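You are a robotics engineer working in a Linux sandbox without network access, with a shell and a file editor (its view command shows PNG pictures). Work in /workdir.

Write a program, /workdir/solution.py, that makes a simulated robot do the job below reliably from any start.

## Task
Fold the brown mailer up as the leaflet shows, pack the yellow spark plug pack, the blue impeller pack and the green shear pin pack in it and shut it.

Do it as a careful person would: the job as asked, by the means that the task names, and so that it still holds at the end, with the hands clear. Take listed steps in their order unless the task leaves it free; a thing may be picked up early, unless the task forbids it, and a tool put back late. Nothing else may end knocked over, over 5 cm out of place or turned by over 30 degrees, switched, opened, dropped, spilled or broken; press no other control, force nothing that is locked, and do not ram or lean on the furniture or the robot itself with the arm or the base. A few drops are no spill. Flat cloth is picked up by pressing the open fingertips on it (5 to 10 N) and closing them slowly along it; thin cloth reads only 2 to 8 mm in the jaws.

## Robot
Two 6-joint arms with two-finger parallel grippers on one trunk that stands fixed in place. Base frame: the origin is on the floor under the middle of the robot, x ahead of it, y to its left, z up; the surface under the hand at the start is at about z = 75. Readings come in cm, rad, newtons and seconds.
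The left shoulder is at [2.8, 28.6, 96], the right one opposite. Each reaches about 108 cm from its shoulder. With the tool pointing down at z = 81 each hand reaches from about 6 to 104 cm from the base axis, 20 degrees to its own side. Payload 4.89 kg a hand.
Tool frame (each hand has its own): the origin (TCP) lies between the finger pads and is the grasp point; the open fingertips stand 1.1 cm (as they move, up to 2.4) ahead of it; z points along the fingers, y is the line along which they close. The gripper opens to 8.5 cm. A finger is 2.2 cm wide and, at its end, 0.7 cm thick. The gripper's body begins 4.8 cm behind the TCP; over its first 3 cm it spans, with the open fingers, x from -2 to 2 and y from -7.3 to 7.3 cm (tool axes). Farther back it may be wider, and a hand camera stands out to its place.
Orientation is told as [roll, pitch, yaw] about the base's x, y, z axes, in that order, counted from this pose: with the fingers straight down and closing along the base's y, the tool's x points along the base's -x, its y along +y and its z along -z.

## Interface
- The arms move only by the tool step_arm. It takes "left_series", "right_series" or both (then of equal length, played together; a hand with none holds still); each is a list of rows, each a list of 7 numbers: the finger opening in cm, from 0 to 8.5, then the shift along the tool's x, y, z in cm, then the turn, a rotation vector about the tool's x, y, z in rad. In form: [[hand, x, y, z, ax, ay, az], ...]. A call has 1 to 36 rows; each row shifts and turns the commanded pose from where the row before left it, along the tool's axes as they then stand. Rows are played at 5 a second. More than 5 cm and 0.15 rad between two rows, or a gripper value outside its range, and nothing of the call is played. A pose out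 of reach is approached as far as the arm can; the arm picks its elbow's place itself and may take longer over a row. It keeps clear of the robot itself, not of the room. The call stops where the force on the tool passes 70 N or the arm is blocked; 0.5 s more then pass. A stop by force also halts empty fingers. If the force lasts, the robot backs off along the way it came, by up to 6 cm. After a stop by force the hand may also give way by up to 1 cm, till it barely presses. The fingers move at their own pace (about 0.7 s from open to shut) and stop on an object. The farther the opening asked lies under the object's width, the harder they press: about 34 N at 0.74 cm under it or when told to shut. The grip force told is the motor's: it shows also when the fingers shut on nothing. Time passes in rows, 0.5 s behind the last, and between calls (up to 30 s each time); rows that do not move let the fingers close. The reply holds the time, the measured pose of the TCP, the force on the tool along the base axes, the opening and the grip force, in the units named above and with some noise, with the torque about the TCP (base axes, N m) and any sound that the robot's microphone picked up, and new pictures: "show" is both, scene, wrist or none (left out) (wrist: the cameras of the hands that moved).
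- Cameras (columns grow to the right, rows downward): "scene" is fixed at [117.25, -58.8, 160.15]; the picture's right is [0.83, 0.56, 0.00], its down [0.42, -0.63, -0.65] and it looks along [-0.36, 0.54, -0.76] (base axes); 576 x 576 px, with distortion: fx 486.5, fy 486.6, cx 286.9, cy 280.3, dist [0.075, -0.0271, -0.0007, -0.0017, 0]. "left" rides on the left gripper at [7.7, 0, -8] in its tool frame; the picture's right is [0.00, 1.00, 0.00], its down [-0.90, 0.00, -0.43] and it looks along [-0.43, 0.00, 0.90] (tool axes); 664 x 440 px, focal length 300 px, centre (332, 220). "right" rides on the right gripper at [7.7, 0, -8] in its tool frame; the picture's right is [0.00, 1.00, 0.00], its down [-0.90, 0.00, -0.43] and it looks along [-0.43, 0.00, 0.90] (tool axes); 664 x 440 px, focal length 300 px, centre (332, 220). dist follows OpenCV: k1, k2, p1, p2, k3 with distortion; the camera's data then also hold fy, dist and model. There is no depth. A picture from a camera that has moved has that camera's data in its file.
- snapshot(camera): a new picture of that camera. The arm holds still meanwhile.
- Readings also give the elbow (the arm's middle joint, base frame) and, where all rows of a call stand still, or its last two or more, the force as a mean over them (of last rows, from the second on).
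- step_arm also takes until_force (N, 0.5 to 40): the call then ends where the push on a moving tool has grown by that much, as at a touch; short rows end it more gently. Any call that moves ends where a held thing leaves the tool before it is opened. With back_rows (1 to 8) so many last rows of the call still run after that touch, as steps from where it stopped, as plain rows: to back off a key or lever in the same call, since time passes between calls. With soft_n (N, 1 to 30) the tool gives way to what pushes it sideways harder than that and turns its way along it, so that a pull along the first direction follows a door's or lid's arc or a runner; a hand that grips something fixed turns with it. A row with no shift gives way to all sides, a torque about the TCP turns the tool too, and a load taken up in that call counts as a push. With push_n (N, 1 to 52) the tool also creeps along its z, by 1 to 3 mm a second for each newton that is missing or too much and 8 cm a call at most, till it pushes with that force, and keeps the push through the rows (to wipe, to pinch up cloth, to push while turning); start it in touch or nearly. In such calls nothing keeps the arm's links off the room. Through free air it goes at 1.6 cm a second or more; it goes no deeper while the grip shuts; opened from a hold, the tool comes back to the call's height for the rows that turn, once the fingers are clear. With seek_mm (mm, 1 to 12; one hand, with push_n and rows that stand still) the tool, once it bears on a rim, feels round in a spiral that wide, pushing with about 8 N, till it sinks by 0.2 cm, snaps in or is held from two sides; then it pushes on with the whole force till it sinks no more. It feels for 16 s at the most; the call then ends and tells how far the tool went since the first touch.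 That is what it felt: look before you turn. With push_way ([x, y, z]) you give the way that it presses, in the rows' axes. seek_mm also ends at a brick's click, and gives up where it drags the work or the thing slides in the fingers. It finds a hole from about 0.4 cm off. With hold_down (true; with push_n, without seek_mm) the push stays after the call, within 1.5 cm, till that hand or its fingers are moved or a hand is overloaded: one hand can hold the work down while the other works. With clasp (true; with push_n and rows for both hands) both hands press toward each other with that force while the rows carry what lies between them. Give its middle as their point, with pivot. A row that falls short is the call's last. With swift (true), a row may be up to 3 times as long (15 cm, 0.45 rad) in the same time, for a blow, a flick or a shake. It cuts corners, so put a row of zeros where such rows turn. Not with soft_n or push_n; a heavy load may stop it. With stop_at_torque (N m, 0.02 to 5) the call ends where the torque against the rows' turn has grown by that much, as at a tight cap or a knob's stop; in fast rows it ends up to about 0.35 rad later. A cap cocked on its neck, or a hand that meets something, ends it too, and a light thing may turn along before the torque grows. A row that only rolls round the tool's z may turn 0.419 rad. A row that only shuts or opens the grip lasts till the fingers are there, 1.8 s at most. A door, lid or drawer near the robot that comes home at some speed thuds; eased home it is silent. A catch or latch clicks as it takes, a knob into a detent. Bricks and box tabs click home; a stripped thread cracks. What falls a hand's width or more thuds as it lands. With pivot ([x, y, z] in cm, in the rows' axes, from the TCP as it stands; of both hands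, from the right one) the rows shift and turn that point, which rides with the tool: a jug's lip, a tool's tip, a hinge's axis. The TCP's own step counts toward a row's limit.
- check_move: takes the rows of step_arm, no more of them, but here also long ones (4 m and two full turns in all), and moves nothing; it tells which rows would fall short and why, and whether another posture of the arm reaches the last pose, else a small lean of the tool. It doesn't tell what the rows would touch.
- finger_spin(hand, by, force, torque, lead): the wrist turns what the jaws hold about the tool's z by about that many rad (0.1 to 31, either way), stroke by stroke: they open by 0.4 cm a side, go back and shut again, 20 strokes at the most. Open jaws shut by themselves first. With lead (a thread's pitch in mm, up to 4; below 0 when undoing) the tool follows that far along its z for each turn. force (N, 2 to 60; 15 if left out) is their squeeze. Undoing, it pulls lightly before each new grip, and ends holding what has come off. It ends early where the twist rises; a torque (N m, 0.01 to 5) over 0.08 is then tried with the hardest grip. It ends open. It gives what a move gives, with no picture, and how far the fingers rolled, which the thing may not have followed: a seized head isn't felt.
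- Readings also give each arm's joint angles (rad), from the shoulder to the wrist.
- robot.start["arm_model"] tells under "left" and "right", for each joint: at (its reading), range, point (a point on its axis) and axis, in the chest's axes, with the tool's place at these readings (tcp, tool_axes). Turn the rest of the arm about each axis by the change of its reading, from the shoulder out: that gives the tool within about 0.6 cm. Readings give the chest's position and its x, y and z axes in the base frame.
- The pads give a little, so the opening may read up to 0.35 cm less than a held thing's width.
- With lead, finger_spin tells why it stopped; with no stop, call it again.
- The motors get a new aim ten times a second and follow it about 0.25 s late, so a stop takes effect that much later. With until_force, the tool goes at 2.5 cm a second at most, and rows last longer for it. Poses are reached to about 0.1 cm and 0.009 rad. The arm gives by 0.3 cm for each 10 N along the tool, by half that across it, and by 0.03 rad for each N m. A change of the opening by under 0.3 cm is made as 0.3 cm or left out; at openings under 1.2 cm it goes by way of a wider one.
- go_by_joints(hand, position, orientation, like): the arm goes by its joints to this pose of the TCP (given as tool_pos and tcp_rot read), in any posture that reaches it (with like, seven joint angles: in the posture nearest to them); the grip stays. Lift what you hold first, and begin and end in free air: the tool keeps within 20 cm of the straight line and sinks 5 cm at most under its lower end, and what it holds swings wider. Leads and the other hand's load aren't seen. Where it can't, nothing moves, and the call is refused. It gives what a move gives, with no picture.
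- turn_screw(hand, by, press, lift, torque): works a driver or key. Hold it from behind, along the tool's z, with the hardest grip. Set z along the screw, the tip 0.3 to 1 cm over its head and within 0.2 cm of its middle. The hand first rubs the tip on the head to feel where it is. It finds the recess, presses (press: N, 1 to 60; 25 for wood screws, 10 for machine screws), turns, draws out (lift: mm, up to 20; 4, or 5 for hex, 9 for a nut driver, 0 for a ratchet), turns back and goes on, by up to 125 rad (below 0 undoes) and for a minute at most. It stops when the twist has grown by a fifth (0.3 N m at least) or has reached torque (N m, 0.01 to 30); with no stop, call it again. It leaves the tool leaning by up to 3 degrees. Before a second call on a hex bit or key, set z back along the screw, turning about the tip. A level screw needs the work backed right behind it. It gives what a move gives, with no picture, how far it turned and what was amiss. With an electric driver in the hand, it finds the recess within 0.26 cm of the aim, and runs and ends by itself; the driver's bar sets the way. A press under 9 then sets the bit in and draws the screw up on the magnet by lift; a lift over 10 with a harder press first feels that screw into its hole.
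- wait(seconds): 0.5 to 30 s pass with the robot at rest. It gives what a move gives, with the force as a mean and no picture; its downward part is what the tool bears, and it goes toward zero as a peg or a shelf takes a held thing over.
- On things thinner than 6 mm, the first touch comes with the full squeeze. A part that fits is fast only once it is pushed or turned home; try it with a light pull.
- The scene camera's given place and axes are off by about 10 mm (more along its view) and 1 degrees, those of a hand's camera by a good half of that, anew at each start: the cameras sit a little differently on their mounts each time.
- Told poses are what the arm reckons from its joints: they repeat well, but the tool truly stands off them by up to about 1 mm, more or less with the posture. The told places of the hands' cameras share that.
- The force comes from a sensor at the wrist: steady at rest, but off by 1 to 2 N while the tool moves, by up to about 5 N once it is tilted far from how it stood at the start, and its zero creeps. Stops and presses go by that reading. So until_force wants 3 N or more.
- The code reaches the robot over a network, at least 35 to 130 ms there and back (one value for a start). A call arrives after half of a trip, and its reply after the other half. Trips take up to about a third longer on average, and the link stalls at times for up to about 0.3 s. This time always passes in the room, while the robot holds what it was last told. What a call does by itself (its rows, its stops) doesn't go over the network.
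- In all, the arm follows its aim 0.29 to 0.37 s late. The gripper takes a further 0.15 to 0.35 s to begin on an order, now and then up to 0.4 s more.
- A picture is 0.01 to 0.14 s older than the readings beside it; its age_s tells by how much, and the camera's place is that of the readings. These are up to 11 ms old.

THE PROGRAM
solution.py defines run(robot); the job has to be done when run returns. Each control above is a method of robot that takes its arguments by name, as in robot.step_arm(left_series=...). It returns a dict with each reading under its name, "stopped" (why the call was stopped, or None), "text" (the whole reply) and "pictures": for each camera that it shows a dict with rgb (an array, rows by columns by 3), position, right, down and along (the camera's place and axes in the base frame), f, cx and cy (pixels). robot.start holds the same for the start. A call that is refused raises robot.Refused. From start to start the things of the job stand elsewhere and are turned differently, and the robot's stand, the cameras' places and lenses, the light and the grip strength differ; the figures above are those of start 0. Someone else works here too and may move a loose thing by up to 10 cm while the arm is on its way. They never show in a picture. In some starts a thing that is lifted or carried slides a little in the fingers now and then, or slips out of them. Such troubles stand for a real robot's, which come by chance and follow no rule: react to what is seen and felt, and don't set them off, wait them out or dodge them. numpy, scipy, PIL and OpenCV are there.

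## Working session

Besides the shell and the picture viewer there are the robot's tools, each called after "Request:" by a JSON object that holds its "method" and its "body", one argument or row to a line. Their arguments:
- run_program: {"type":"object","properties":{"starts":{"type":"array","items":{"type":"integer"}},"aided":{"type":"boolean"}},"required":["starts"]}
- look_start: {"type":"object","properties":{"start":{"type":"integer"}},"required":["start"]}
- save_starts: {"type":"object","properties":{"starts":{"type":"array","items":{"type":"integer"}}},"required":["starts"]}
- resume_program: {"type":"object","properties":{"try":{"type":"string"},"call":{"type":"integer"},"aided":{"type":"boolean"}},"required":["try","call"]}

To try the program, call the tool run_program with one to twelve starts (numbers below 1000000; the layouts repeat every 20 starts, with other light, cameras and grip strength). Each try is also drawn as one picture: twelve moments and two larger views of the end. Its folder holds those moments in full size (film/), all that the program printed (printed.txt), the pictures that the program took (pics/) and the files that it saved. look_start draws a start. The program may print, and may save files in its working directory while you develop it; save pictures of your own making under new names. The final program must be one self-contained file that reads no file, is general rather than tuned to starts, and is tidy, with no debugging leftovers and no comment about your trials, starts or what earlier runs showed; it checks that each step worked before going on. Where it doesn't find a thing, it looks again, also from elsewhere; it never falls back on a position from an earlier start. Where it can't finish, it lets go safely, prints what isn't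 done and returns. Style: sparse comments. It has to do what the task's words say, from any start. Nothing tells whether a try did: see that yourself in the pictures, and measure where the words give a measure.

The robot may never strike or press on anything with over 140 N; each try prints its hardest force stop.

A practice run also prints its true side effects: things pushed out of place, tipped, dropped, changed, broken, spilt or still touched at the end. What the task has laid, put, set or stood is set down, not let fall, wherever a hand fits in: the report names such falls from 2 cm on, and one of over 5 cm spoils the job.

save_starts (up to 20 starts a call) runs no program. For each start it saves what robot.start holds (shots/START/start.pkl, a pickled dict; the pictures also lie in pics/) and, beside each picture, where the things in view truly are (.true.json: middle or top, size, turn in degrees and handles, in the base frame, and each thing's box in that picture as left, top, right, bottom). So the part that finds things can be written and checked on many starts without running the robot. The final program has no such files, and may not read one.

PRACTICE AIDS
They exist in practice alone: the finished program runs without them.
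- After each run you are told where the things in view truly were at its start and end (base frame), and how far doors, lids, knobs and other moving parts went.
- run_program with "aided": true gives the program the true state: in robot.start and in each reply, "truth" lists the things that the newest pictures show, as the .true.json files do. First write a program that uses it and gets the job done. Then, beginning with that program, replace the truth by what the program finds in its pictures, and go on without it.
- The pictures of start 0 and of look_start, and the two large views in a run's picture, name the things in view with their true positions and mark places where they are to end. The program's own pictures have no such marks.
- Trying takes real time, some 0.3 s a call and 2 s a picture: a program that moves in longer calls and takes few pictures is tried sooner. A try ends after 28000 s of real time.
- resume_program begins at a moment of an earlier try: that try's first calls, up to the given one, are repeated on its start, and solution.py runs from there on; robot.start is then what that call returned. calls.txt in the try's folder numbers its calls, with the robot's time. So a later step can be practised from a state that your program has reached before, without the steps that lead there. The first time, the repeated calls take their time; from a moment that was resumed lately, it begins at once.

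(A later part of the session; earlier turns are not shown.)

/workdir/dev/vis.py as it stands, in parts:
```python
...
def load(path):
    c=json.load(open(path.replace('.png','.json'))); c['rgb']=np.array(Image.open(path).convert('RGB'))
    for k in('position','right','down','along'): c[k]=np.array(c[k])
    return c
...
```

```bash
cd /workdir; ls; ls dev runs; cat dev/lib0.py dev/lib1.py dev/e8.py dev/vis.py
```

```text
dev
pics
runs
shots
solution.py
start0
tab.py
tab2.py
v
dev:
e1.py
e2.py
e3.py
e4.py
e5.py
e6.py
e7.py
e8.py
lib0.py
lib1.py
vis.py

runs:
002_start3
003_start3
004_start3
005_start3
006_start3
007_start3
008_start3
009_start3
010_start3
011_start3
012_start3
import numpy as np, pickle, cv2
from scipy.spatial.transform import Rotation as Rot
np.set_printoptions(precision=2, suppress=True, linewidth=200)
DOWN = np.diag([-1.0, 1.0, -1.0])
def unit(v):
    v = np.asarray(v, float); return v / np.linalg.norm(v)
def rot(axis, deg):
    return Rot.from_rotvec(unit(axis) * np.radians(deg)).as_matrix()
def frame(z, y):
    z = unit(z); y = np.asarray(y, float); y = unit(y - z * (y @ z))
    return np.column_stack([np.cross(y, z), y, z])
def tip_len(gap):
    return np.interp(gap, [0, 2, 4, 6, 8.5], [2.4, 2.35, 2.15, 1.8, 1.1])
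class Rig:
    def __init__(s, robot):
        s.robot = robot; s.r = robot.start; s.cmd = {}; s.truth = {}
        for h in ('left', 'right'):
            p, R = s.pose(h); s.cmd[h] = (p, R, min(8.5, max(0, s.r[h + '_finger_gap'])))
        s.note(s.r)
    def note(s, r):
        s.r = r
        s.seen = {t['name'].replace('brown mailer ', ''): t for t in (r.get('truth') or [])} if not isinstance(r.get('truth'), dict) else {t['name'].replace('brown mailer ', ''): t for t in r['truth']['things']}
        s.truth.update(s.seen)
    def pose(s, h):
        return np.array(s.r[h + '_tool_pos']), Rot.from_euler('xyz', s.r[h + '_tcp_rot']).as_matrix() @ DOWN
    def force(s, h):
        return np.array(s.r[h + '_contact_force'])
    def sync(s, h):
        p, R = s.pose(h); s.cmd[h] = (p, R, s.cmd[h][2])
    def line(s, a, b, step=4.0, turn=0.14, n=1):
        rv = Rot.from_matrix(a[1].T @ b[1]).as_rotvec()
        n = int(max(n, np.ceil(np.linalg.norm(b[0] - a[0]) / step), np.ceil(np.linalg.norm(rv) / turn)))
        return [(a[0] + (b[0] - a[0]) * k / n, a[1] @ Rot.from_rotvec(rv * k / n).as_matrix(), b[2]) for k in range(1, n + 1)]
    def route(s, h, poses, **k):
        out = []; a = s.cmd[h]
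        for b in poses:
            out += s.line(a, b, **k); a = b
        return out
    def rows(s, h, path):
        p, R, _ = s.cmd[h]; rows = []
        for q, Q, g in path:
            rows.append([float(g), *map(float, R.T @ (q - p)), *map(float, Rot.from_matrix(R.T @ Q).as_rotvec())]); p, R = q, Q
        return rows
    def play(s, paths, **opt):
        n = max(len(v) for v in paths.values())
        paths = {h: v + [v[-1]] * (n - len(v)) for h, v in paths.items()}
        for i in range(0, n, 36):
            o = dict(opt)
            if i + 36 < n: o.pop('show', None)
            r = s.robot.step_arm(**{h + '_series': s.rows(h, v[i:i + 36]) for h, v in paths.items()}, **o)
            s.note(r)
            for h, v in paths.items(): s.cmd[h] = v[i:i + 36][-1]
            if r['stopped']:
                if 'as was asked' not in r['stopped']: print('  stopped:', r['stopped'][:200])
                for h in paths: s.sync(h)
                break
        extra = [l for l in r['text'].split('\n') if not l.startswith(('time', 'left_', 'right_', 'chest', 'stopped', 'left joints', 'right joints'))]
        if extra: print('  text:', extra)
        return r
    def go(s, h, poses, step=4.0, turn=0.14, **opt):
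        return s.play({h: s.route(h, poses, step=step, turn=turn)}, **opt)
    def shift(s, h, d, step=4.0, gap=None, **opt):
        p, R, g = s.cmd[h]
        return s.go(h, [(p + np.asarray(d, float), R, g if gap is None else gap)], step=step, **opt)
    def snap(s, cam):
        r = s.robot.snapshot(camera=cam); t = dict(s.r); t.update(r); s.note(t); return r['pictures'][cam]
    def angles(s):
        return ' '.join(f"{n.replace('left','L').replace('right','R').replace(' ','')}={t['now']:.0f}" for n, t in sorted(s.seen.items()) if 'now' in t and abs(t['now']) > 0.4)
    def say(s, tag, hs=('left', 'right')):
        print(tag, f"t={s.r['time']:.1f}", *[f"{h[0].upper()} p{s.pose(h)[0]} F{s.force(h)} g{s.r[h+'_finger_gap']}" for h in hs], '|', s.angles(), '|', s.seen.get('brown mailer', {}).get('centre'), s.seen.get('brown mailer', {}).get('yaw'))
U, V, Z = np.eye(3)
def tip_len(gap):
    return np.sqrt(5.75 ** 2 - (gap / 2 - 0.55) ** 2) - 3.3
def vec(*a): return np.array(a, float)
def dirn(az): return vec(np.cos(np.radians(az)), np.sin(np.radians(az)), 0)
def ori(cam, lean=(0, 0)):
    """cam: azimuth of the camera's side; lean: degrees toward u and v."""
    x = dirn(cam); R = np.column_stack([x, np.cross(-Z, x), -Z])
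    a = np.hypot(*lean)
    return R if a < 1e-6 else rot(np.cross(Z, vec(*lean, 0)), a) @ R
class Job(Rig):
    def locate(s, cam=None):
        if cam: s.snap(cam)
        ref = {'brown mailer': (0, 0), 'back wall': (0, 6.15), 'front wall': (0, -6.15), 'left outer wall': (-10.33, 0), 'right outer wall': (10.33, 0)}
        A = []; P = []; yaws = []
        for n, q in ref.items():
            t = s.seen.get(n)
            if t is None: continue
            A.append(q); P.append((t.get('pivot') or t['centre'])[:2])
            if 'axis' in t:
                a = np.degrees(np.arctan2(t['axis'][1], t['axis'][0]))
                yaws.append(dirn(a + {'back wall': 0, 'front wall': 180, 'left outer wall': -90, 'right outer wall': 90}[n]))
        if not yaws: print('not located'); return
        y = np.mean(yaws, 0); s.yaw = np.degrees(np.arctan2(y[1], y[0])); s.B = rot(Z, s.yaw)
        s.c = np.r_[np.mean(np.array(P) - np.array(A) @ s.B[:2, :2].T, 0), 75.0]
    def at(s, point, R, gap=0.0, pad=None):
        """Tool pose with the middle of the tips (or the tip of the pad on side `pad`) at `point`, all in the box frame."""
        p = np.asarray(point, float) - R[:, 2] * tip_len(gap)
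        if pad is not None: p = p - R[:, 1] * np.sign(R[:, 1] @ pad) * gap / 2
        return s.c + s.B @ p, s.B @ R, gap
    def tip(s, h):
        p, R = s.pose(h); return s.B.T @ (p + R[:, 2] * tip_len(min(8.5, s.r[h + '_finger_gap'])) - s.c)
    def tell(s, tag, h):
        print(f"{tag} t={s.r['time']:.0f} {h[0]} tip{s.tip(h)} F{s.B.T @ s.force(h)} g{s.r[h + '_finger_gap']} | {s.angles()} | {s.c[:2]} {s.yaw:.1f}")
    def hold(s, h, u, v, R, gap=8.5, force=30, over=12):
        low = 1.1 * abs(R[2, 0])
        s.go(h, [s.at((u, v, over), R, gap), s.at((u, v, 0.7 + low), R, gap)])
        p, Q, _ = s.cmd[h]
        s.play({h: [s.cmd[h]] * 8}, push_n=force, hold_down=True, push_way=list(Q.T @ -Z)); s.sync(h)
    def rise(s, h, z):
        s.sync(h); s.shift(h, Z * max(0.0, z - s.tip(h)[2]))
    def crack(s, h, edge, out, cam, length, top, push, gap=6.0, tilt=5.0):
        R = ori(cam, (out * tilt)[:2]); edge = np.asarray(edge, float)
        s.go(h, [s.at(edge + out * 0.7 + Z * 8, R, gap, out), s.at(edge + out * 0.7 + Z * 0.5, R, gap, out)])
        s.shift(h, -Z * 1, step=0.1, until_force=4)
        s.shift(h, s.B @ -out * 0.5 + Z * 0.01, step=0.17)
        p, Q, _ = s.cmd[h]
        path = [s.cmd[h]] * 3 + [(p + s.B @ (-out * (1 - np.cos(t)) + Z * np.sin(t)) * length, Q, gap) for t in np.radians(np.linspace(0, top, 11)[1:])]
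        s.play({h: path}, push_n=push, push_way=list(Q.T @ s.B @ -out), show='wrist'); s.sync(h)
        s.tell('cracked', h)
    def pause(s, t):
        s.note(s.robot.wait(seconds=t))
def hinge_point(origin, out, r, deg, off=0.0):
    t = np.radians(deg)
    return np.asarray(origin, float) + r * (out * np.cos(t) + Z * np.sin(t)) + off * (out * np.sin(t) - Z * np.cos(t))
def run(robot):
    g = Job(robot); g.locate()
    g.hold('left', -3, 19.5, ori(-180, (-20, 0)))
    g.crack('right', (14.7, 19.8, 0), U, -90, 5.5, 55, 10)
    g.pause(3)
    g.shift('right', g.B @ U * 4, show='wrist'); g.locate(); g.tell('wing', 'right')
    g.rise('right', 10); g.rise('left', 10)
    g.hold('left', -2.5, 2, ori(-90, (0, 30)))
    g.crack('right', (4, -12.42, 0), -V, 0, 6.3, 45, 14)
    g.pause(3)
    g.shift('right', g.B @ -V * 4, show='wrist'); g.locate(); g.tell('front', 'right')
    R = ori(0, (0, -20))
    H = (4, -6.15, 0.15)
    g.go('right', [g.at((4, -13.5, 0.6), R, 6, -V)] + [g.at(hinge_point(H, -V, r, t, 0.15), R, 6, -V) for r, t in ((5.5, 8), (5, 25), (4.5, 45), (4.5, 70))], step=0.8, show='wrist'); g.tell('front up', 'right')
    g.pause(3)
    g.shift('right', g.B @ -V * 5, show='wrist'); g.locate(); g.tell('front', 'right')
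    g.rise('right', 12); g.rise('left', 10)
    g.hold('left', -3, 0, ori(-90, (0, 0)))
    R = ori(180 - 0.01, (55, 0))
    R = ori(-90, (50, 0))
    H = (12.0, 6.15, 0.15)
    g.go('right', [g.at((18, 19.8, 10), R, 0), g.at((16, 19.8, 1.2), R, 0), g.at((12.5, 19.8, 1.2), R, 0)], show='both'); g.tell('under wing', 'right')
    for a, b in ((10, 40), (50, 70), (80, 85)):
        g.go('right', [g.at(hinge_point(H, V, 13.6, t, 0), R, 0) for t in np.arange(a, b + 1, 5)], step=1.0, show='both'); g.tell('back up', 'right')
    g.pause(3)
    g.go('right', [g.at(hinge_point(H, V, 13.6, t, 0), R, 0) for t in np.arange(80, 29, -10)], show='both'); g.locate(); g.tell('back', 'right')
import json, numpy as np, cv2
from PIL import Image
def load(path):
    c=json.load(open(path.replace('.png','.json'))); c['rgb']=np.array(Image.open(path).convert('RGB'))
    for k in('position','right','down','along'): c[k]=np.array(c[k])
    return c
def project(c,P):
    d=P-c['position']; z=d@c['along']; x=(d@c['right'])/z; y=(d@c['down'])/z
    if c.get('dist') is not None:
        k1,k2,p1,p2,k3=c['dist']; r2=x*x+y*y; s=1+k1*r2+k2*r2*r2+k3*r2**3
        x,y=x*s+2*p1*x*y+p2*(r2+2*x*x),y*s+p1*(r2+2*y*y)+2*p2*x*y
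    return np.stack([c['cx']+c['f']*x,c['cy']+c.get('fy',c['f'])*y],-1)
def rect(c,centre,yaw,u0,u1,v0,v1,ppc,z=75.3):
    a=np.radians(yaw); U=np.array([np.cos(a),np.sin(a),0]); V=np.array([-np.sin(a),np.cos(a),0])
    u,v=np.meshgrid(np.arange(u0,u1,1/ppc),np.arange(v1,v0,-1/ppc))
    P=np.array([centre[0],centre[1],z])+u[...,None]*U+v[...,None]*V
    q=project(c,P).astype(np.float32)
    im=cv2.remap(c['rgb'],q[...,0]-0.5,q[...,1]-0.5,cv2.INTER_CUBIC)
    return im
def grid(im,u0,u1,v0,v1,ppc,step=2):
    im=im.copy()
    for u in range(int(np.ceil(u0/step))*step,int(u1)+1,step):
        for v in range(int(np.ceil(v0/step))*step,int(v1)+1,step):
            cv2.drawMarker(im,(int((u-u0)*ppc),int((v1-v)*ppc)),(255,0,0),cv2.MARKER_CROSS,5,1)
        cv2.putText(im,str(u),(int((u-u0)*ppc)-8,12),0,0.4,(255,255,0),1)
    for v in range(int(np.ceil(v0/step))*step,int(v1)+1,step):
        cv2.putText(im,str(v),(0,int((v1-v)*ppc)+4),0,0.4,(255,255,0),1)
    return im
def sheet(paths,out,cols=3,scale=1.0):
    ims=[Image.open(p).convert('RGB') for p in paths]
    w=max(i.width for i in ims); h=max(i.height for i in ims)
    S=Image.new('RGB',(w*cols,h*((len(ims)+cols-1)//cols)))
    from PIL import ImageDraw
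    for k,i in enumerate(ims):
        ImageDraw.Draw(i).text((4,4),paths[k].split('/')[-1],fill=(255,255,0)); S.paste(i,((k%cols)*w,(k//cols)*h))
    if scale!=1: S=S.resize((int(S.width*scale),int(S.height*scale)),Image.LANCZOS)
    S.save(out)
```

View /workdir/start0/pics/000_scene.png

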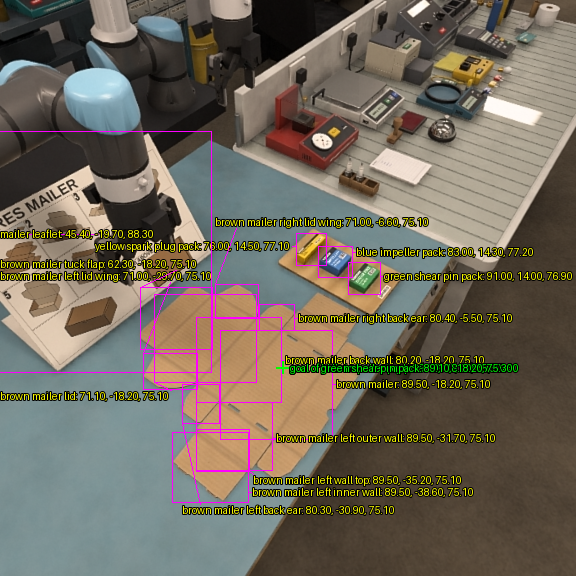

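```bash
cd /workdir; cat tab.py | head -40; python3 - <<'E'
import json,glob
for s in range(20):
    f=glob.glob(f'shots/{s}/**/*.true.json',recursive=True)
    T={}
    for x in f:
        d=json.load(open(x)); d=d['things'] if isinstance(d,dict) else d
        for t in d: T[t['name']]=t
    if s==3: print([ (n,t.get('size')) for n,t in T.items() if not n.startswith('brown mailer ')]); print(T['brown mailer'])
    def g(n):
        t=T.get(n); 
        return None if t is None else ([round(v) for v in (t.get('centre') or t.get('top'))[:2]],round(t.get('yaw',0)))
    print(s,g('brown mailer'),[ (n[:6],g(n)) for n in T if not n.startswith('brown mailer') and 'goal' not in n])
E
ls v | head -50
```

```text
import json,pickle,numpy as np
for i in range(20):
    T={}
    for c in ['scene','left','right']:
        for t in json.load(open(f'shots/{i}/pics/000_{c}.true.json'))['things']: T[t['name']]=t
    s=pickle.load(open(f'shots/{i}/start.pkl','rb'))
    def g(n):
        t=T.get(n)
        return '-' if t is None else f"{t['centre']} {t.get('yaw')}"
    m=T.get('brown mailer')
    print(i,'M',g('brown mailer'),m and m['size'],'lid',T.get('brown mailer lid',{}).get('centre'),'L',g('mailer leaflet'),'Y',g('yellow spark plug pack'),'B',g('blue impeller pack'),'G',g('green shear pin pack'))
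    print('    ',s['left_tool_pos'],s['right_tool_pos'],s['left_tcp_rot'],s['right_tcp_rot'],s['chest position'],s['pictures']['scene']['position'],s['pictures']['scene']['f'],s['pictures']['left']['f'],s['pictures']['right']['f'], [T[n]['size'] for n in T if 'pack' in n][:3])
0 ([90, -18], 90) [('yellow', ([76, 14], 88)), ('blue i', ([83, 14], 88)), ('green ', ([91, 14], 88)), ('mailer', ([45, -20], 86))]
1 ([53, 10], -122) [('yellow', ([58, -24], -91)), ('blue i', ([51, -24], -91)), ('green ', ([43, -24], -91)), ('used s', ([62, -54], 180)), ('spark ', ([62, -54], 180)), ('spares', ([49, -24], -91))]
2 ([46, 18], -74) [('yellow', ([60, -18], -91)), ('blue i', ([52, -17], -91)), ('green ', ([44, -17], -91)), ('spares', ([51, -17], -91)), ('mailer', ([91, 20], -93)), ('used s', ([66, -50], 180))]
[('brown mailer', [20.6, 12.3, 0.3]), ('yellow spark plug pack', [9.0, 2.6, 2.4]), ('blue impeller pack', [5.6, 5.4, 2.6]), ('green shear pin pack', [7.0, 4.2, 2.0]), ('spares board', [15.0, 26.0, 0.9])]
{'name': 'brown mailer', 'centre': [52.9, 18.7, 75.1], 'size': [20.6, 12.3, 0.3], 'yaw': -90.0, 'tilt': 0, 'foot_top_z': [75.0, 75.3], 'box': [255, 80, 467, 200]}
3 ([53, 19], -90) [('yellow', ([45, -24], 94)), ('blue i', ([52, -23], 94)), ('green ', ([60, -23], 94)), ('spares', ([53, -23], 94))]
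4 ([47, 10], -117) [('yellow', ([59, -22], -90)), ('blue i', ([52, -22], -90)), ('green ', ([44, -22], -90)), ('used s', ([66, -54], 180)), ('spares', ([51, -22], -90)), ('spark ', ([62, -54], 180))]
5 ([54, 8], -66) [('yellow', ([68, -24], -91)), ('blue i', ([61, -24], -91)), ('green ', ([53, -24], -91)), ('used s', ([76, -54], -180)), ('spares', ([60, -24], -91)), ('spark ', ([72, -54], -180))]
6 ([58, 32], -64) [('yellow', ([50, 1], 81)), ('blue i', ([56, 0], 81)), ('green ', ([64, -2], 81)), ('spares', ([58, 0], 81))]
7 ([48, 26], -92) [('yellow', ([54, -8], -86)), ('blue i', ([47, -8], -86)), ('green ', ([39, -8], -86)), ('spares', ([46, -8], -86)), ('mailer', ([90, 32], -89))]
8 ([53, 31], -103) [('yellow', ([65, -8], -90)), ('blue i', ([58, -8], -90)), ('green ', ([50, -8], -90)), ('spares', ([56, -8], -90))]
9 ([46, 23], -77) [('yellow', ([40, -10], 88)), ('blue i', ([47, -10], 88)), ('green ', ([55, -11], 88)), ('spares', ([48, -11], 88)), ('mailer', ([90, 26], -91))]
10 ([52, 18], -94) [('yellow', ([66, -22], -89)), ('blue i', ([59, -22], -89)), ('green ', ([51, -23], -89)), ('spares', ([58, -22], -89)), ('used s', ([71, -54], 180)), ('spark ', ([67, -54], 180))]
11 ([51, 16], -108) [('yellow', ([45, -23], 89)), ('blue i', ([52, -24], 89)), ('green ', ([60, -24], 89)), ('spares', ([54, -24], 89))]
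12 ([52, 23], -44) [('yellow', ([36, -11], 95)), ('blue i', ([43, -10], 95)), ('green ', ([51, -10], 95)), ('spares', ([45, -10], 95)), ('used s', ([62, -50], 180))]
13 ([53, 15], -63) [('yellow', ([71, -17], -89)), ('blue i', ([64, -17], -89)), ('green ', ([56, -17], -89)), ('spares', ([63, -17], -89)), ('used s', ([76, -50], 180)), ('spark ', ([72, -50], 180))]
14 ([53, 15], -69) [('yellow', ([68, -28], -112)), ('blue i', ([61, -25], -112)), ('green ', ([54, -22], -112)), ('spares', ([60, -24], -112))]
15 ([52, 5], -127) [('yellow', ([58, -30], -91)), ('blue i', ([51, -30], -91)), ('green ', ([43, -30], -91)), ('spares', ([50, -30], -91)), ('mailer', ([91, 12], -90))]
16 ([53, 10], -65) [('yellow', ([65, -24], -89)), ('blue i', ([58, -24], -89)), ('green ', ([50, -24], -89)), ('spares', ([56, -24], -89))]
17 ([54, 7], -53) [('yellow', ([52, -21], 81)), ('blue i', ([58, -22], 81)), ('green ', ([66, -24], 81)), ('spares', ([60, -23], 81)), ('used s', ([67, -54], 180))]
18 ([48, 20], -105) [('yellow', ([58, -11], -69)), ('blue i', ([52, -14], -69)), ('green ', ([44, -17], -69)), ('spares', ([50, -14], -69)), ('used s', ([71, -44], 180)), ('spark ', ([67, -44], 180))]
19 ([46, 18], -52) [('yellow', ([48, -12], 57)), ('blue i', ([53, -16], 57)), ('green ', ([60, -21], 57)), ('spares', ([55, -17], 57))]
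a.png
b.png
leaf.png
s0.png
scenes0.png
scenes1.png
```

View /workdir/v/leaf.png

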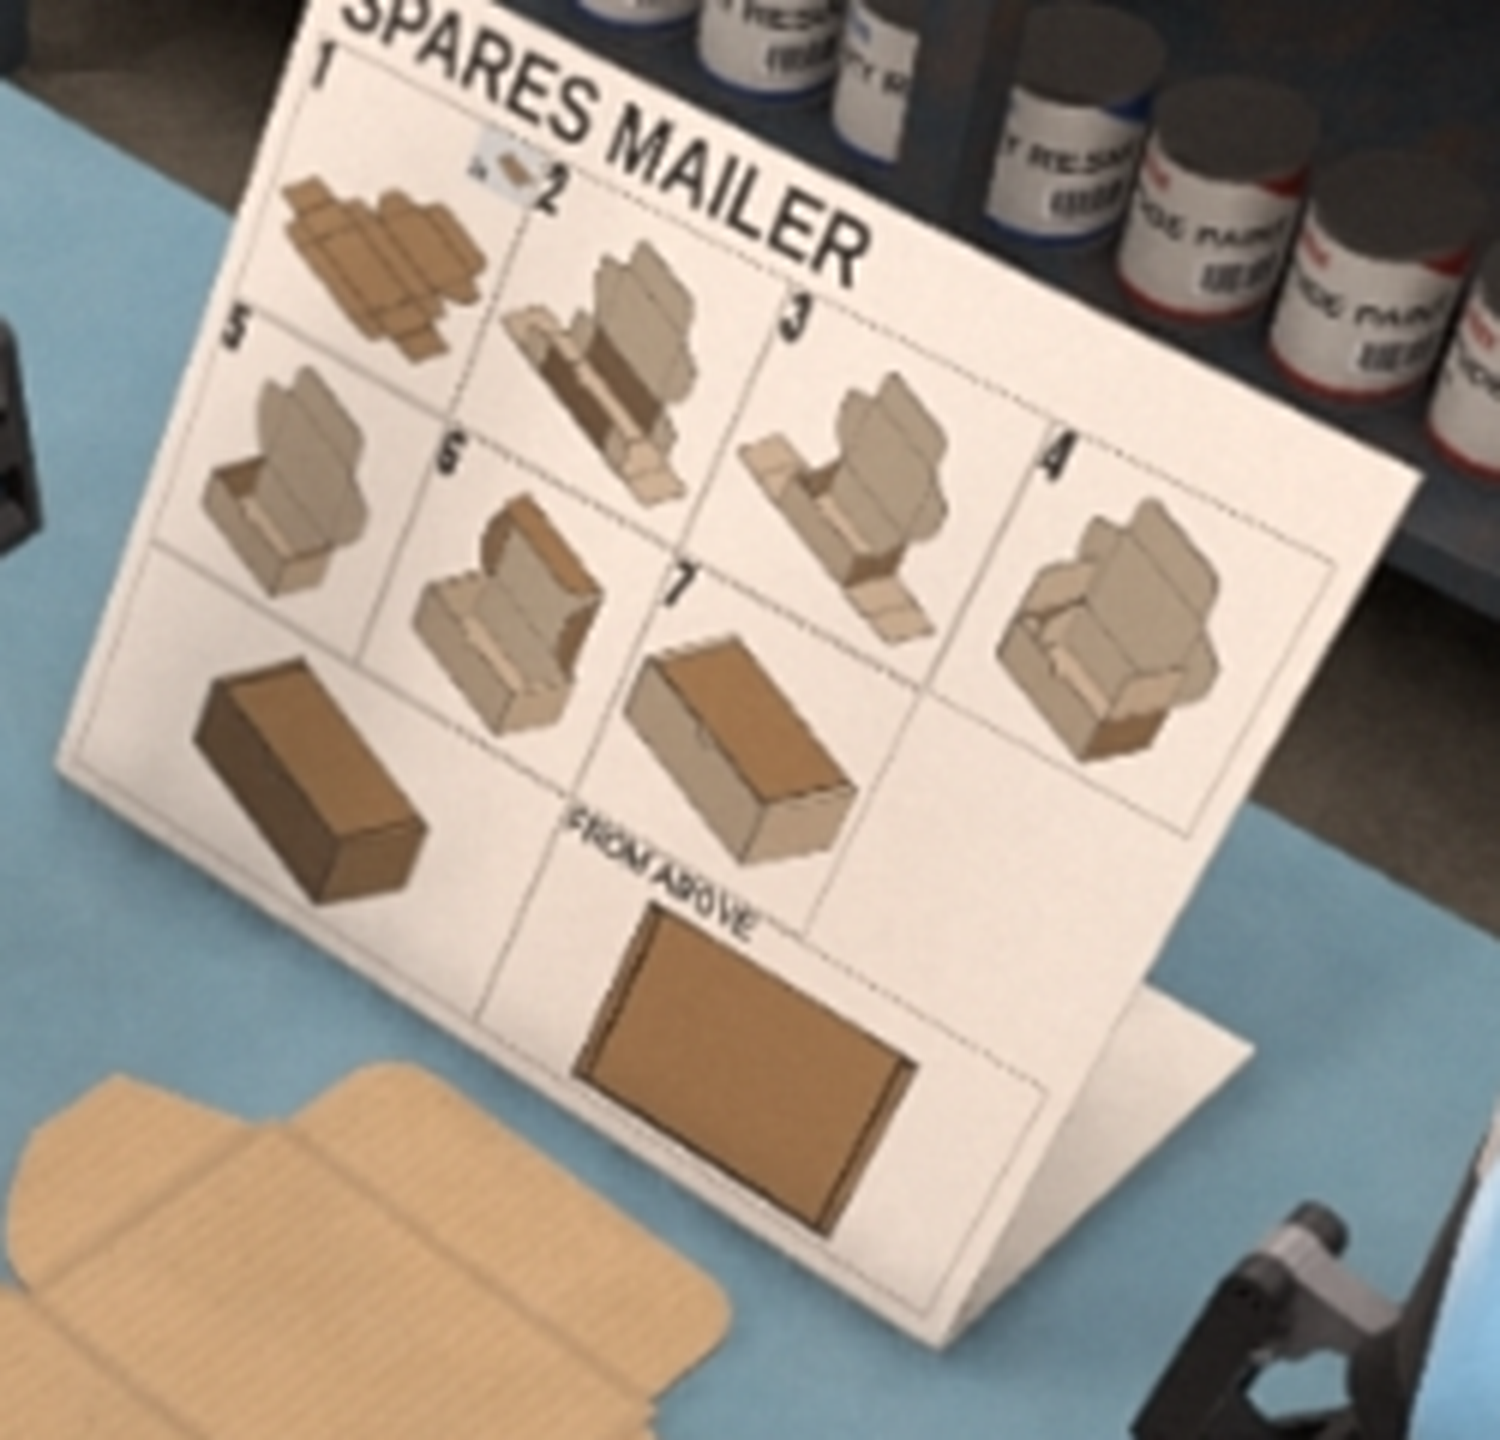

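```bash
cd /workdir; cat dev/e7.py dev/e6.py; cat runs/012_start3/calls.txt | head -40; ls runs/012_start3 runs/012_start3/film
```

```text
def run(robot):
    g = Rig(robot)
    g.snap('right')
    m = g.truth['brown mailer']; c = np.array([*m['centre'][:2], 75.0]); B = rot([0,0,1], m['yaw'])
    W = lambda u, v, z: c + B @ np.array([u, v, z], float)
    U, V, Z = B.T
    R1 = frame(-Z, -V)
    def T(v, z, a, gap=8.5):
        R = rot(U, a) @ R1
        return W(6, v, z) - R[:, 2] * tip_len(gap) - R[:, 1] * gap / 2, R, gap
    def where():
        p, R = g.pose('right'); return B.T @ (p + R[:, 2] * 1.1 + R[:, 1] * 4.25 - c)
    def tell(tag):
        print(tag, f"t={g.r['time']:.0f}", where(), B.T @ g.force('right'), g.seen.get('front wall', {}).get('now'), g.seen.get('brown mailer', {}).get('centre'))
    tell('start')
    def A(t, r=4.0):
        t = np.radians(t); return T(-6.15 - r * np.cos(t) - 0.15 * np.sin(t), 0.15 + r * np.sin(t) - 0.15 * np.cos(t), 3)
    g.go('right', [A(45)])
    def cyc(top, hold, n=1):
        for k in range(n):
            g.go('right', [A(t) for t in np.arange(50, top + 1, 10)], show='wrist' if k == n - 1 else 'none')
            if k == n - 1: tell(f'push{top}')
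            for h in hold:
                g.note(robot.wait(seconds=h)); tell('   held')
            g.go('right', [A(t) for t in np.arange(top, 49, -10)], show='wrist' if k == n - 1 else 'none')
        tell('  off')
    cyc(110, [])
    cyc(110, [], 4)
    cyc(110, [1, 4, 10, 20])
    cyc(130, [])
    cyc(130, [5, 10])
def run(robot):
    g = Rig(robot)
    m = g.truth['brown mailer']; c = np.array([*m['centre'][:2], 75.0]); B = rot([0,0,1], m['yaw'])
    W = lambda u, v, z: c + B @ np.array([u, v, z], float)
    U, V, Z = B.T
    R0 = frame(-Z, -U)
    RL = rot(U, -35) @ R0
    g.go('left', [(W(-4.5, -1, 12) - RL[:, 2] * 1.1, RL, 8.5), (W(-4.5, -1, 1.5) - RL[:, 2] * 1.1, RL, 8.5)])
    p, R, _ = g.cmd['left']
    g.play({'left': [(p, R, 8.5)] * 10}, push_n=30, hold_down=True, push_way=list(R.T @ -Z)); g.sync('left'); g.say('hold')
    R1 = frame(-Z, -V)
    def T(v, z, a, gap=8.5):
        R = rot(U, a) @ R1
        return W(6, v, z) - R[:, 2] * tip_len(gap) - R[:, 1] * gap / 2, R, gap
    def where():
        p, R = g.pose('right'); return B.T @ (p + R[:, 2] * 1.1 + R[:, 1] * 4.25 - c)
    def tell(tag):
        print(tag, f"t={g.r['time']:.0f}", where(), B.T @ g.force('right'), g.seen.get('front wall', {}).get('now'), g.seen.get('back wall', {}).get('now'), g.seen.get('brown mailer', {}).get('centre'))
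    g.go('right', [T(-13, 10, 4), T(-13, 0.6, 4)])
    g.shift('right', -Z * 1, step=0.1, until_force=4); tell('table')
    g.shift('right', V * 0.45, step=0.15); tell('edge')
    for N, top in ((14, 30), (14, 50), (20, 50)):
        p, R, _ = g.cmd['right']; w = where()
        path = [(p, R, 8.5)] * 3 + [T(w[1] + 6.3 * (1 - np.cos(t)), w[2] + 6.3 * np.sin(t), 4) for t in np.radians(np.linspace(0, top, 11)[1:])]
        g.play({'right': path}, push_n=N, push_way=list(R.T @ V), show='wrist'); g.sync('right')
        tell('  up')
        g.shift('right', -V * 3 - Z * 1, show='wrist'); tell('  off')
        if g.seen['front wall']['now'] > 10: break
        g.go('right', [T(-13.2, 3, 4), T(-13, 0.6, 4)])
        g.shift('right', -Z * 1, step=0.1, until_force=4); tell('table')
        g.shift('right', V * 0.45, step=0.15); tell('edge')
    else: return
    g.go('right', [T(-13.2, 0.6, 30), T(-11.3, 0.6, 30), T(-10, 1.5, 30)], step=0.5, show='wrist'); tell('under')
    for v in (-8.5, -7, -6.3, -5.0, -4, -4):
        g.go('right', [T(v, 2.5, 30 if v < -7.5 else 10 if v < -6 else 3)], step=0.4, show='wrist'); tell(f'push{v}')
        g.note(robot.wait(seconds=1)); tell(f'  held')
        g.go('right', [T(-11.5, 1.2, 30)], step=0.6, show='wrist'); tell(f'  off')
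    for k in range(2):
        g.note(robot.wait(seconds=20)); g.snap('right'); tell('later')
1 3.7 s step_arm
2 6.0 s step_arm
3 8.8 s step_arm
4 11.3 s step_arm
5 12.7 s step_arm
6 16.0 s step_arm
7 19.6 s wait
8 21.3 s step_arm
9 22.4 s step_arm
10 23.6 s step_arm
11 27.5 s step_arm
12 29.8 s step_arm
13 33.3 s step_arm
14 35.5 s step_arm
15 36.8 s step_arm
16 40.0 s step_arm
17 43.6 s wait
18 44.5 s step_arm
19 48.5 s step_arm
20 52.1 s wait
21 53.2 s step_arm
22 54.3 s step_arm
23 55.5 s step_arm
24 57.6 s step_arm
25 58.5 s step_arm
26 62.8 s step_arm
27 66.2 s step_arm
28 69.2 s step_arm
29 70.8 s step_arm
30 74.5 s wait
31 76.5 s step_arm
runs/012_start3:
calls.txt
film
film.png
pics
printed.txt
solution.py

runs/012_start3/film:
00_0s.png
01_6s.png
02_20s.png
03_28s.png
04_33s.png
05_40s.png
06_54s.png
07_63s.png
08_66s.png
09_69s.png
10_76s.png
11_76s.png
```

```bash
cd /workdir; python3 - <<'E'
import pickle
s=pickle.load(open('shots/3/start.pkl','rb'))
import pprint
pprint.pprint(s['arm_model'],width=200)
print(s.keys())
print(s['text'][:1500])
for i in range(20):
    s=pickle.load(open(f'shots/{i}/start.pkl','rb'))
    print(i,s['left_tool_pos'],s['right_tool_pos'],s['left_tcp_rot'],s['right_tcp_rot'],s['chest position'])
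E
```

```text
{'left': {'at': [0.25604, 0.14364, 0.0, 1.77605, 1.92073, 1.57027, 0.25587],
          'axis': [[0.0, 0.0, -1.0], [0.2532, 0.9674, 0.0], [0.0, 0.0, 0.0], [0.2532, 0.9674, 0.0], [-0.2532, -0.9674, 0.0], [0.9674, -0.2532, 0.0009], [-0.0007, 0.0007, 1.0]],
          'point': [[6.0, 42.0, 0.0], [2.51, 28.65, 0.0], [2.51, 28.65, 0.0], [11.71, 39.78, 42.06], [47.35, 30.45, 28.66], [44.13, 18.17, 28.66], [53.81, 15.63, 18.67]],
          'range': [[-2.96706, 2.96706], [-1.65806, 1.95477], [0.0, 0.0], [0.03491, 2.86234], [-1.15192, 4.76475], [-2.96706, 2.96706], [-3.05433, 3.05433]],
          'slides': [False, False, False, False, False, False, False],
          'tcp': [53.82, 15.62, 4.46],
          'tool_axes': [[-1.0, 0.0001, -0.0007], [0.0001, 1.0, -0.0007], [0.0007, -0.0007, -1.0]]},
 'right': {'at': [0.05742, 0.39741, 0.0, 1.40464, 1.80258, 1.57097, 0.05725],
           'axis': [[0.0, 0.0, 1.0], [-0.0573, 0.9984, 0.0], [0.0, 0.0, 0.0], [-0.0573, 0.9984, 0.0], [0.0573, -0.9984, 0.0], [-0.9984, -0.0573, -0.0005], [0.0005, -0.0001, -1.0]],
           'point': [[6.0, -42.0, 0.0], [5.21, -28.22, 0.0], [5.21, -28.22, 0.0], [22.38, -40.36, 39.19], [60.47, -38.17, 30.21], [59.75, -25.49, 30.21], [69.73, -24.92, 20.21]],
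           'range': [[-2.96706, 2.96706], [-1.65806, 1.95477], [0.0, 0.0], [0.03491, 2.86234], [-1.15192, 4.76475], [-2.96706, 2.96706], [-3.05433, 3.05433]],
           'slides': [False, False, False, False, False, False, False],
           'tcp': [69.74, -24.92, 6.01],
           'tool_axes': [[-1.0, -0.0001, -0.0005], [-0.0001, 1.0, -0.0001], [0.0005, -0.0001, -1.0]]}}
dict_keys(['stopped', 'text', 'time', 'left_tool_pos', 'left_tcp_rot', 'left_contact_force', 'left_wrist_torque', 'left_finger_gap', 'left_finger_force', 'left_joint angles', 'left_elbow', 'right_tool_pos', 'right_tcp_rot', 'right_contact_force', 'right_wrist_torque', 'right_finger_gap', 'right_finger_force', 'right_joint angles', 'right_elbow', 'chest position', 'chest axes', 'pictures', 'arm_model'])
time: 0.0
left_tool_pos: [53.84, 15.6, 100.45]
left_tcp_rot: [0.0, 0.0, 0.0]
left_contact_force: [0.0, 0.0, 0.0]
left_wrist_torque: [0.0, 0.0, 0.0]
left_finger_gap: 8.5
left_finger_force: 0.0
left_joint angles: [0.257, 0.143, 0.0, 1.777, 1.92, 1.571, 0.257]
left_elbow: [11.7, 39.79, 138.09]
right_tool_pos: [69.74, -24.95, 102.01]
right_tcp_rot: [0.0, 0.0, 0.0]
right_contact_force: [0.0, 0.0, 0.0]
right_wrist_torque: [0.0, 0.0, 0.0]
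right_finger_gap: 8.5
right_finger_force: 0.0
right_joint angles: [0.058, 0.398, 0.0, 1.405, 1.803, 1.571, 0.058]
right_elbow: [22.4, -40.4, 135.2]
chest position: [0.03, -0.01, 95.99]
chest axes: [[1.0, -0.0004, 0.0], [0.0004, 1.0, 0.0], [0.0, 0.0, 1.0]]
0 [53.45, 16.95, 108.62] [68.5, -25.55, 102.34] [0.0, -0.002, 0.0] [0.0, 0.0, 0.0] [-0.02, 0.01, 95.99]
1 [57.85, 17.85, 103.57] [68.81, -34.95, 99.35] [0.0, 0.0, 0.0] [-0.004, -0.002, 0.0] [-0.0, 0.01, 96.0]
2 [68.35, 23.28, 103.19] [57.97, -26.83, 101.57] [0.0, 0.0, -0.002] [0.0, 0.0, -0.002] [-0.01, -0.0, 96.01]
3 [53.84, 15.6, 100.45] [69.74, -24.95, 102.01] [0.0, 0.0, 0.0] [0.0, 0.0, 0.0] [0.03, -0.01, 95.99]
4 [61.7, 18.6, 103.25] [60.35, -34.89, 103.44] [0.0, 0.0, -0.002] [-0.002, 0.0, -0.002] [-0.01, 0.01, 96.01]
5 [61.87, 12.32, 107.62] [64.64, -39.06, 98.67] [0.0, 0.0, 0.0] [0.0, 0.0, 0.0] [0.01, -0.01, 95.99]
6 [62.53, 50.86, 100.64] [58.94, -13.11, 101.47] [0.0, 0.0, 0.0] [0.0, 0.0, 0.0] [-0.0, -0.02, 96.01]
7 [59.98, 40.09, 103.17] [54.38, -13.68, 107.12] [0.0, 0.0, 0.0] [0.002, -0.002, -0.002] [0.0, -0.01, 95.99]
8 [65.97, 40.41, 98.38] [55.24, -9.14, 101.32] [0.0, 0.001, -0.003] [0.0, 0.0, -0.002] [-0.01, -0.01, 96.0]
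9 [65.39, 33.93, 102.51] [55.22, -9.76, 100.39] [0.0, 0.0, 0.0] [0.0, 0.0, -0.002] [-0.02, 0.01, 95.99]
10 [62.48, 29.08, 102.34] [60.5, -34.69, 99.24] [0.0, 0.0, 0.0] [0.0, 0.0, -0.004] [-0.0, -0.01, 96.01]
11 [54.22, 14.27, 103.58] [59.06, -26.78, 104.98] [0.0, 0.0, -0.002] [0.0, 0.0, -0.002] [-0.04, -0.01, 96.0]
12 [63.77, 37.29, 105.9] [63.19, -21.73, 105.74] [0.0, 0.0, 0.0] [0.0, 0.002, -0.004] [0.0, 0.01, 96.01]
13 [63.84, 25.12, 108.14] [67.67, -23.73, 99.6] [0.0, 0.0, -0.002] [0.0, 0.0, -0.002] [0.02, -0.01, 95.98]
14 [66.99, 20.35, 102.99] [52.86, -29.43, 101.47] [0.0, 0.0, 0.0] [0.0, 0.0, 0.0] [-0.0, 0.0, 96.01]
15 [64.55, 16.59, 105.44] [53.75, -36.32, 108.69] [0.0, 0.002, 0.0] [0.0, -0.002, 0.0] [-0.0, 0.01, 96.0]
16 [54.28, 14.1, 100.78] [53.14, -33.43, 103.41] [0.0, 0.0, 0.0] [0.0, 0.0, 0.002] [-0.0, 0.0, 96.0]
17 [64.62, 19.47, 99.76] [58.43, -34.06, 103.33] [0.0, 0.0, -0.002] [-0.001, -0.002, 0.002] [-0.01, -0.0, 95.98]
18 [55.87, 33.88, 108.76] [63.86, -24.03, 99.98] [0.0, 0.0, -0.002] [0.0, 0.0, -0.002] [0.01, -0.02, 96.01]
19 [59.26, 29.36, 101.33] [55.93, -23.92, 104.27] [0.0, 0.0, 0.0] [0.0, 0.0, -0.001] [0.0, -0.0, 96.01]
```

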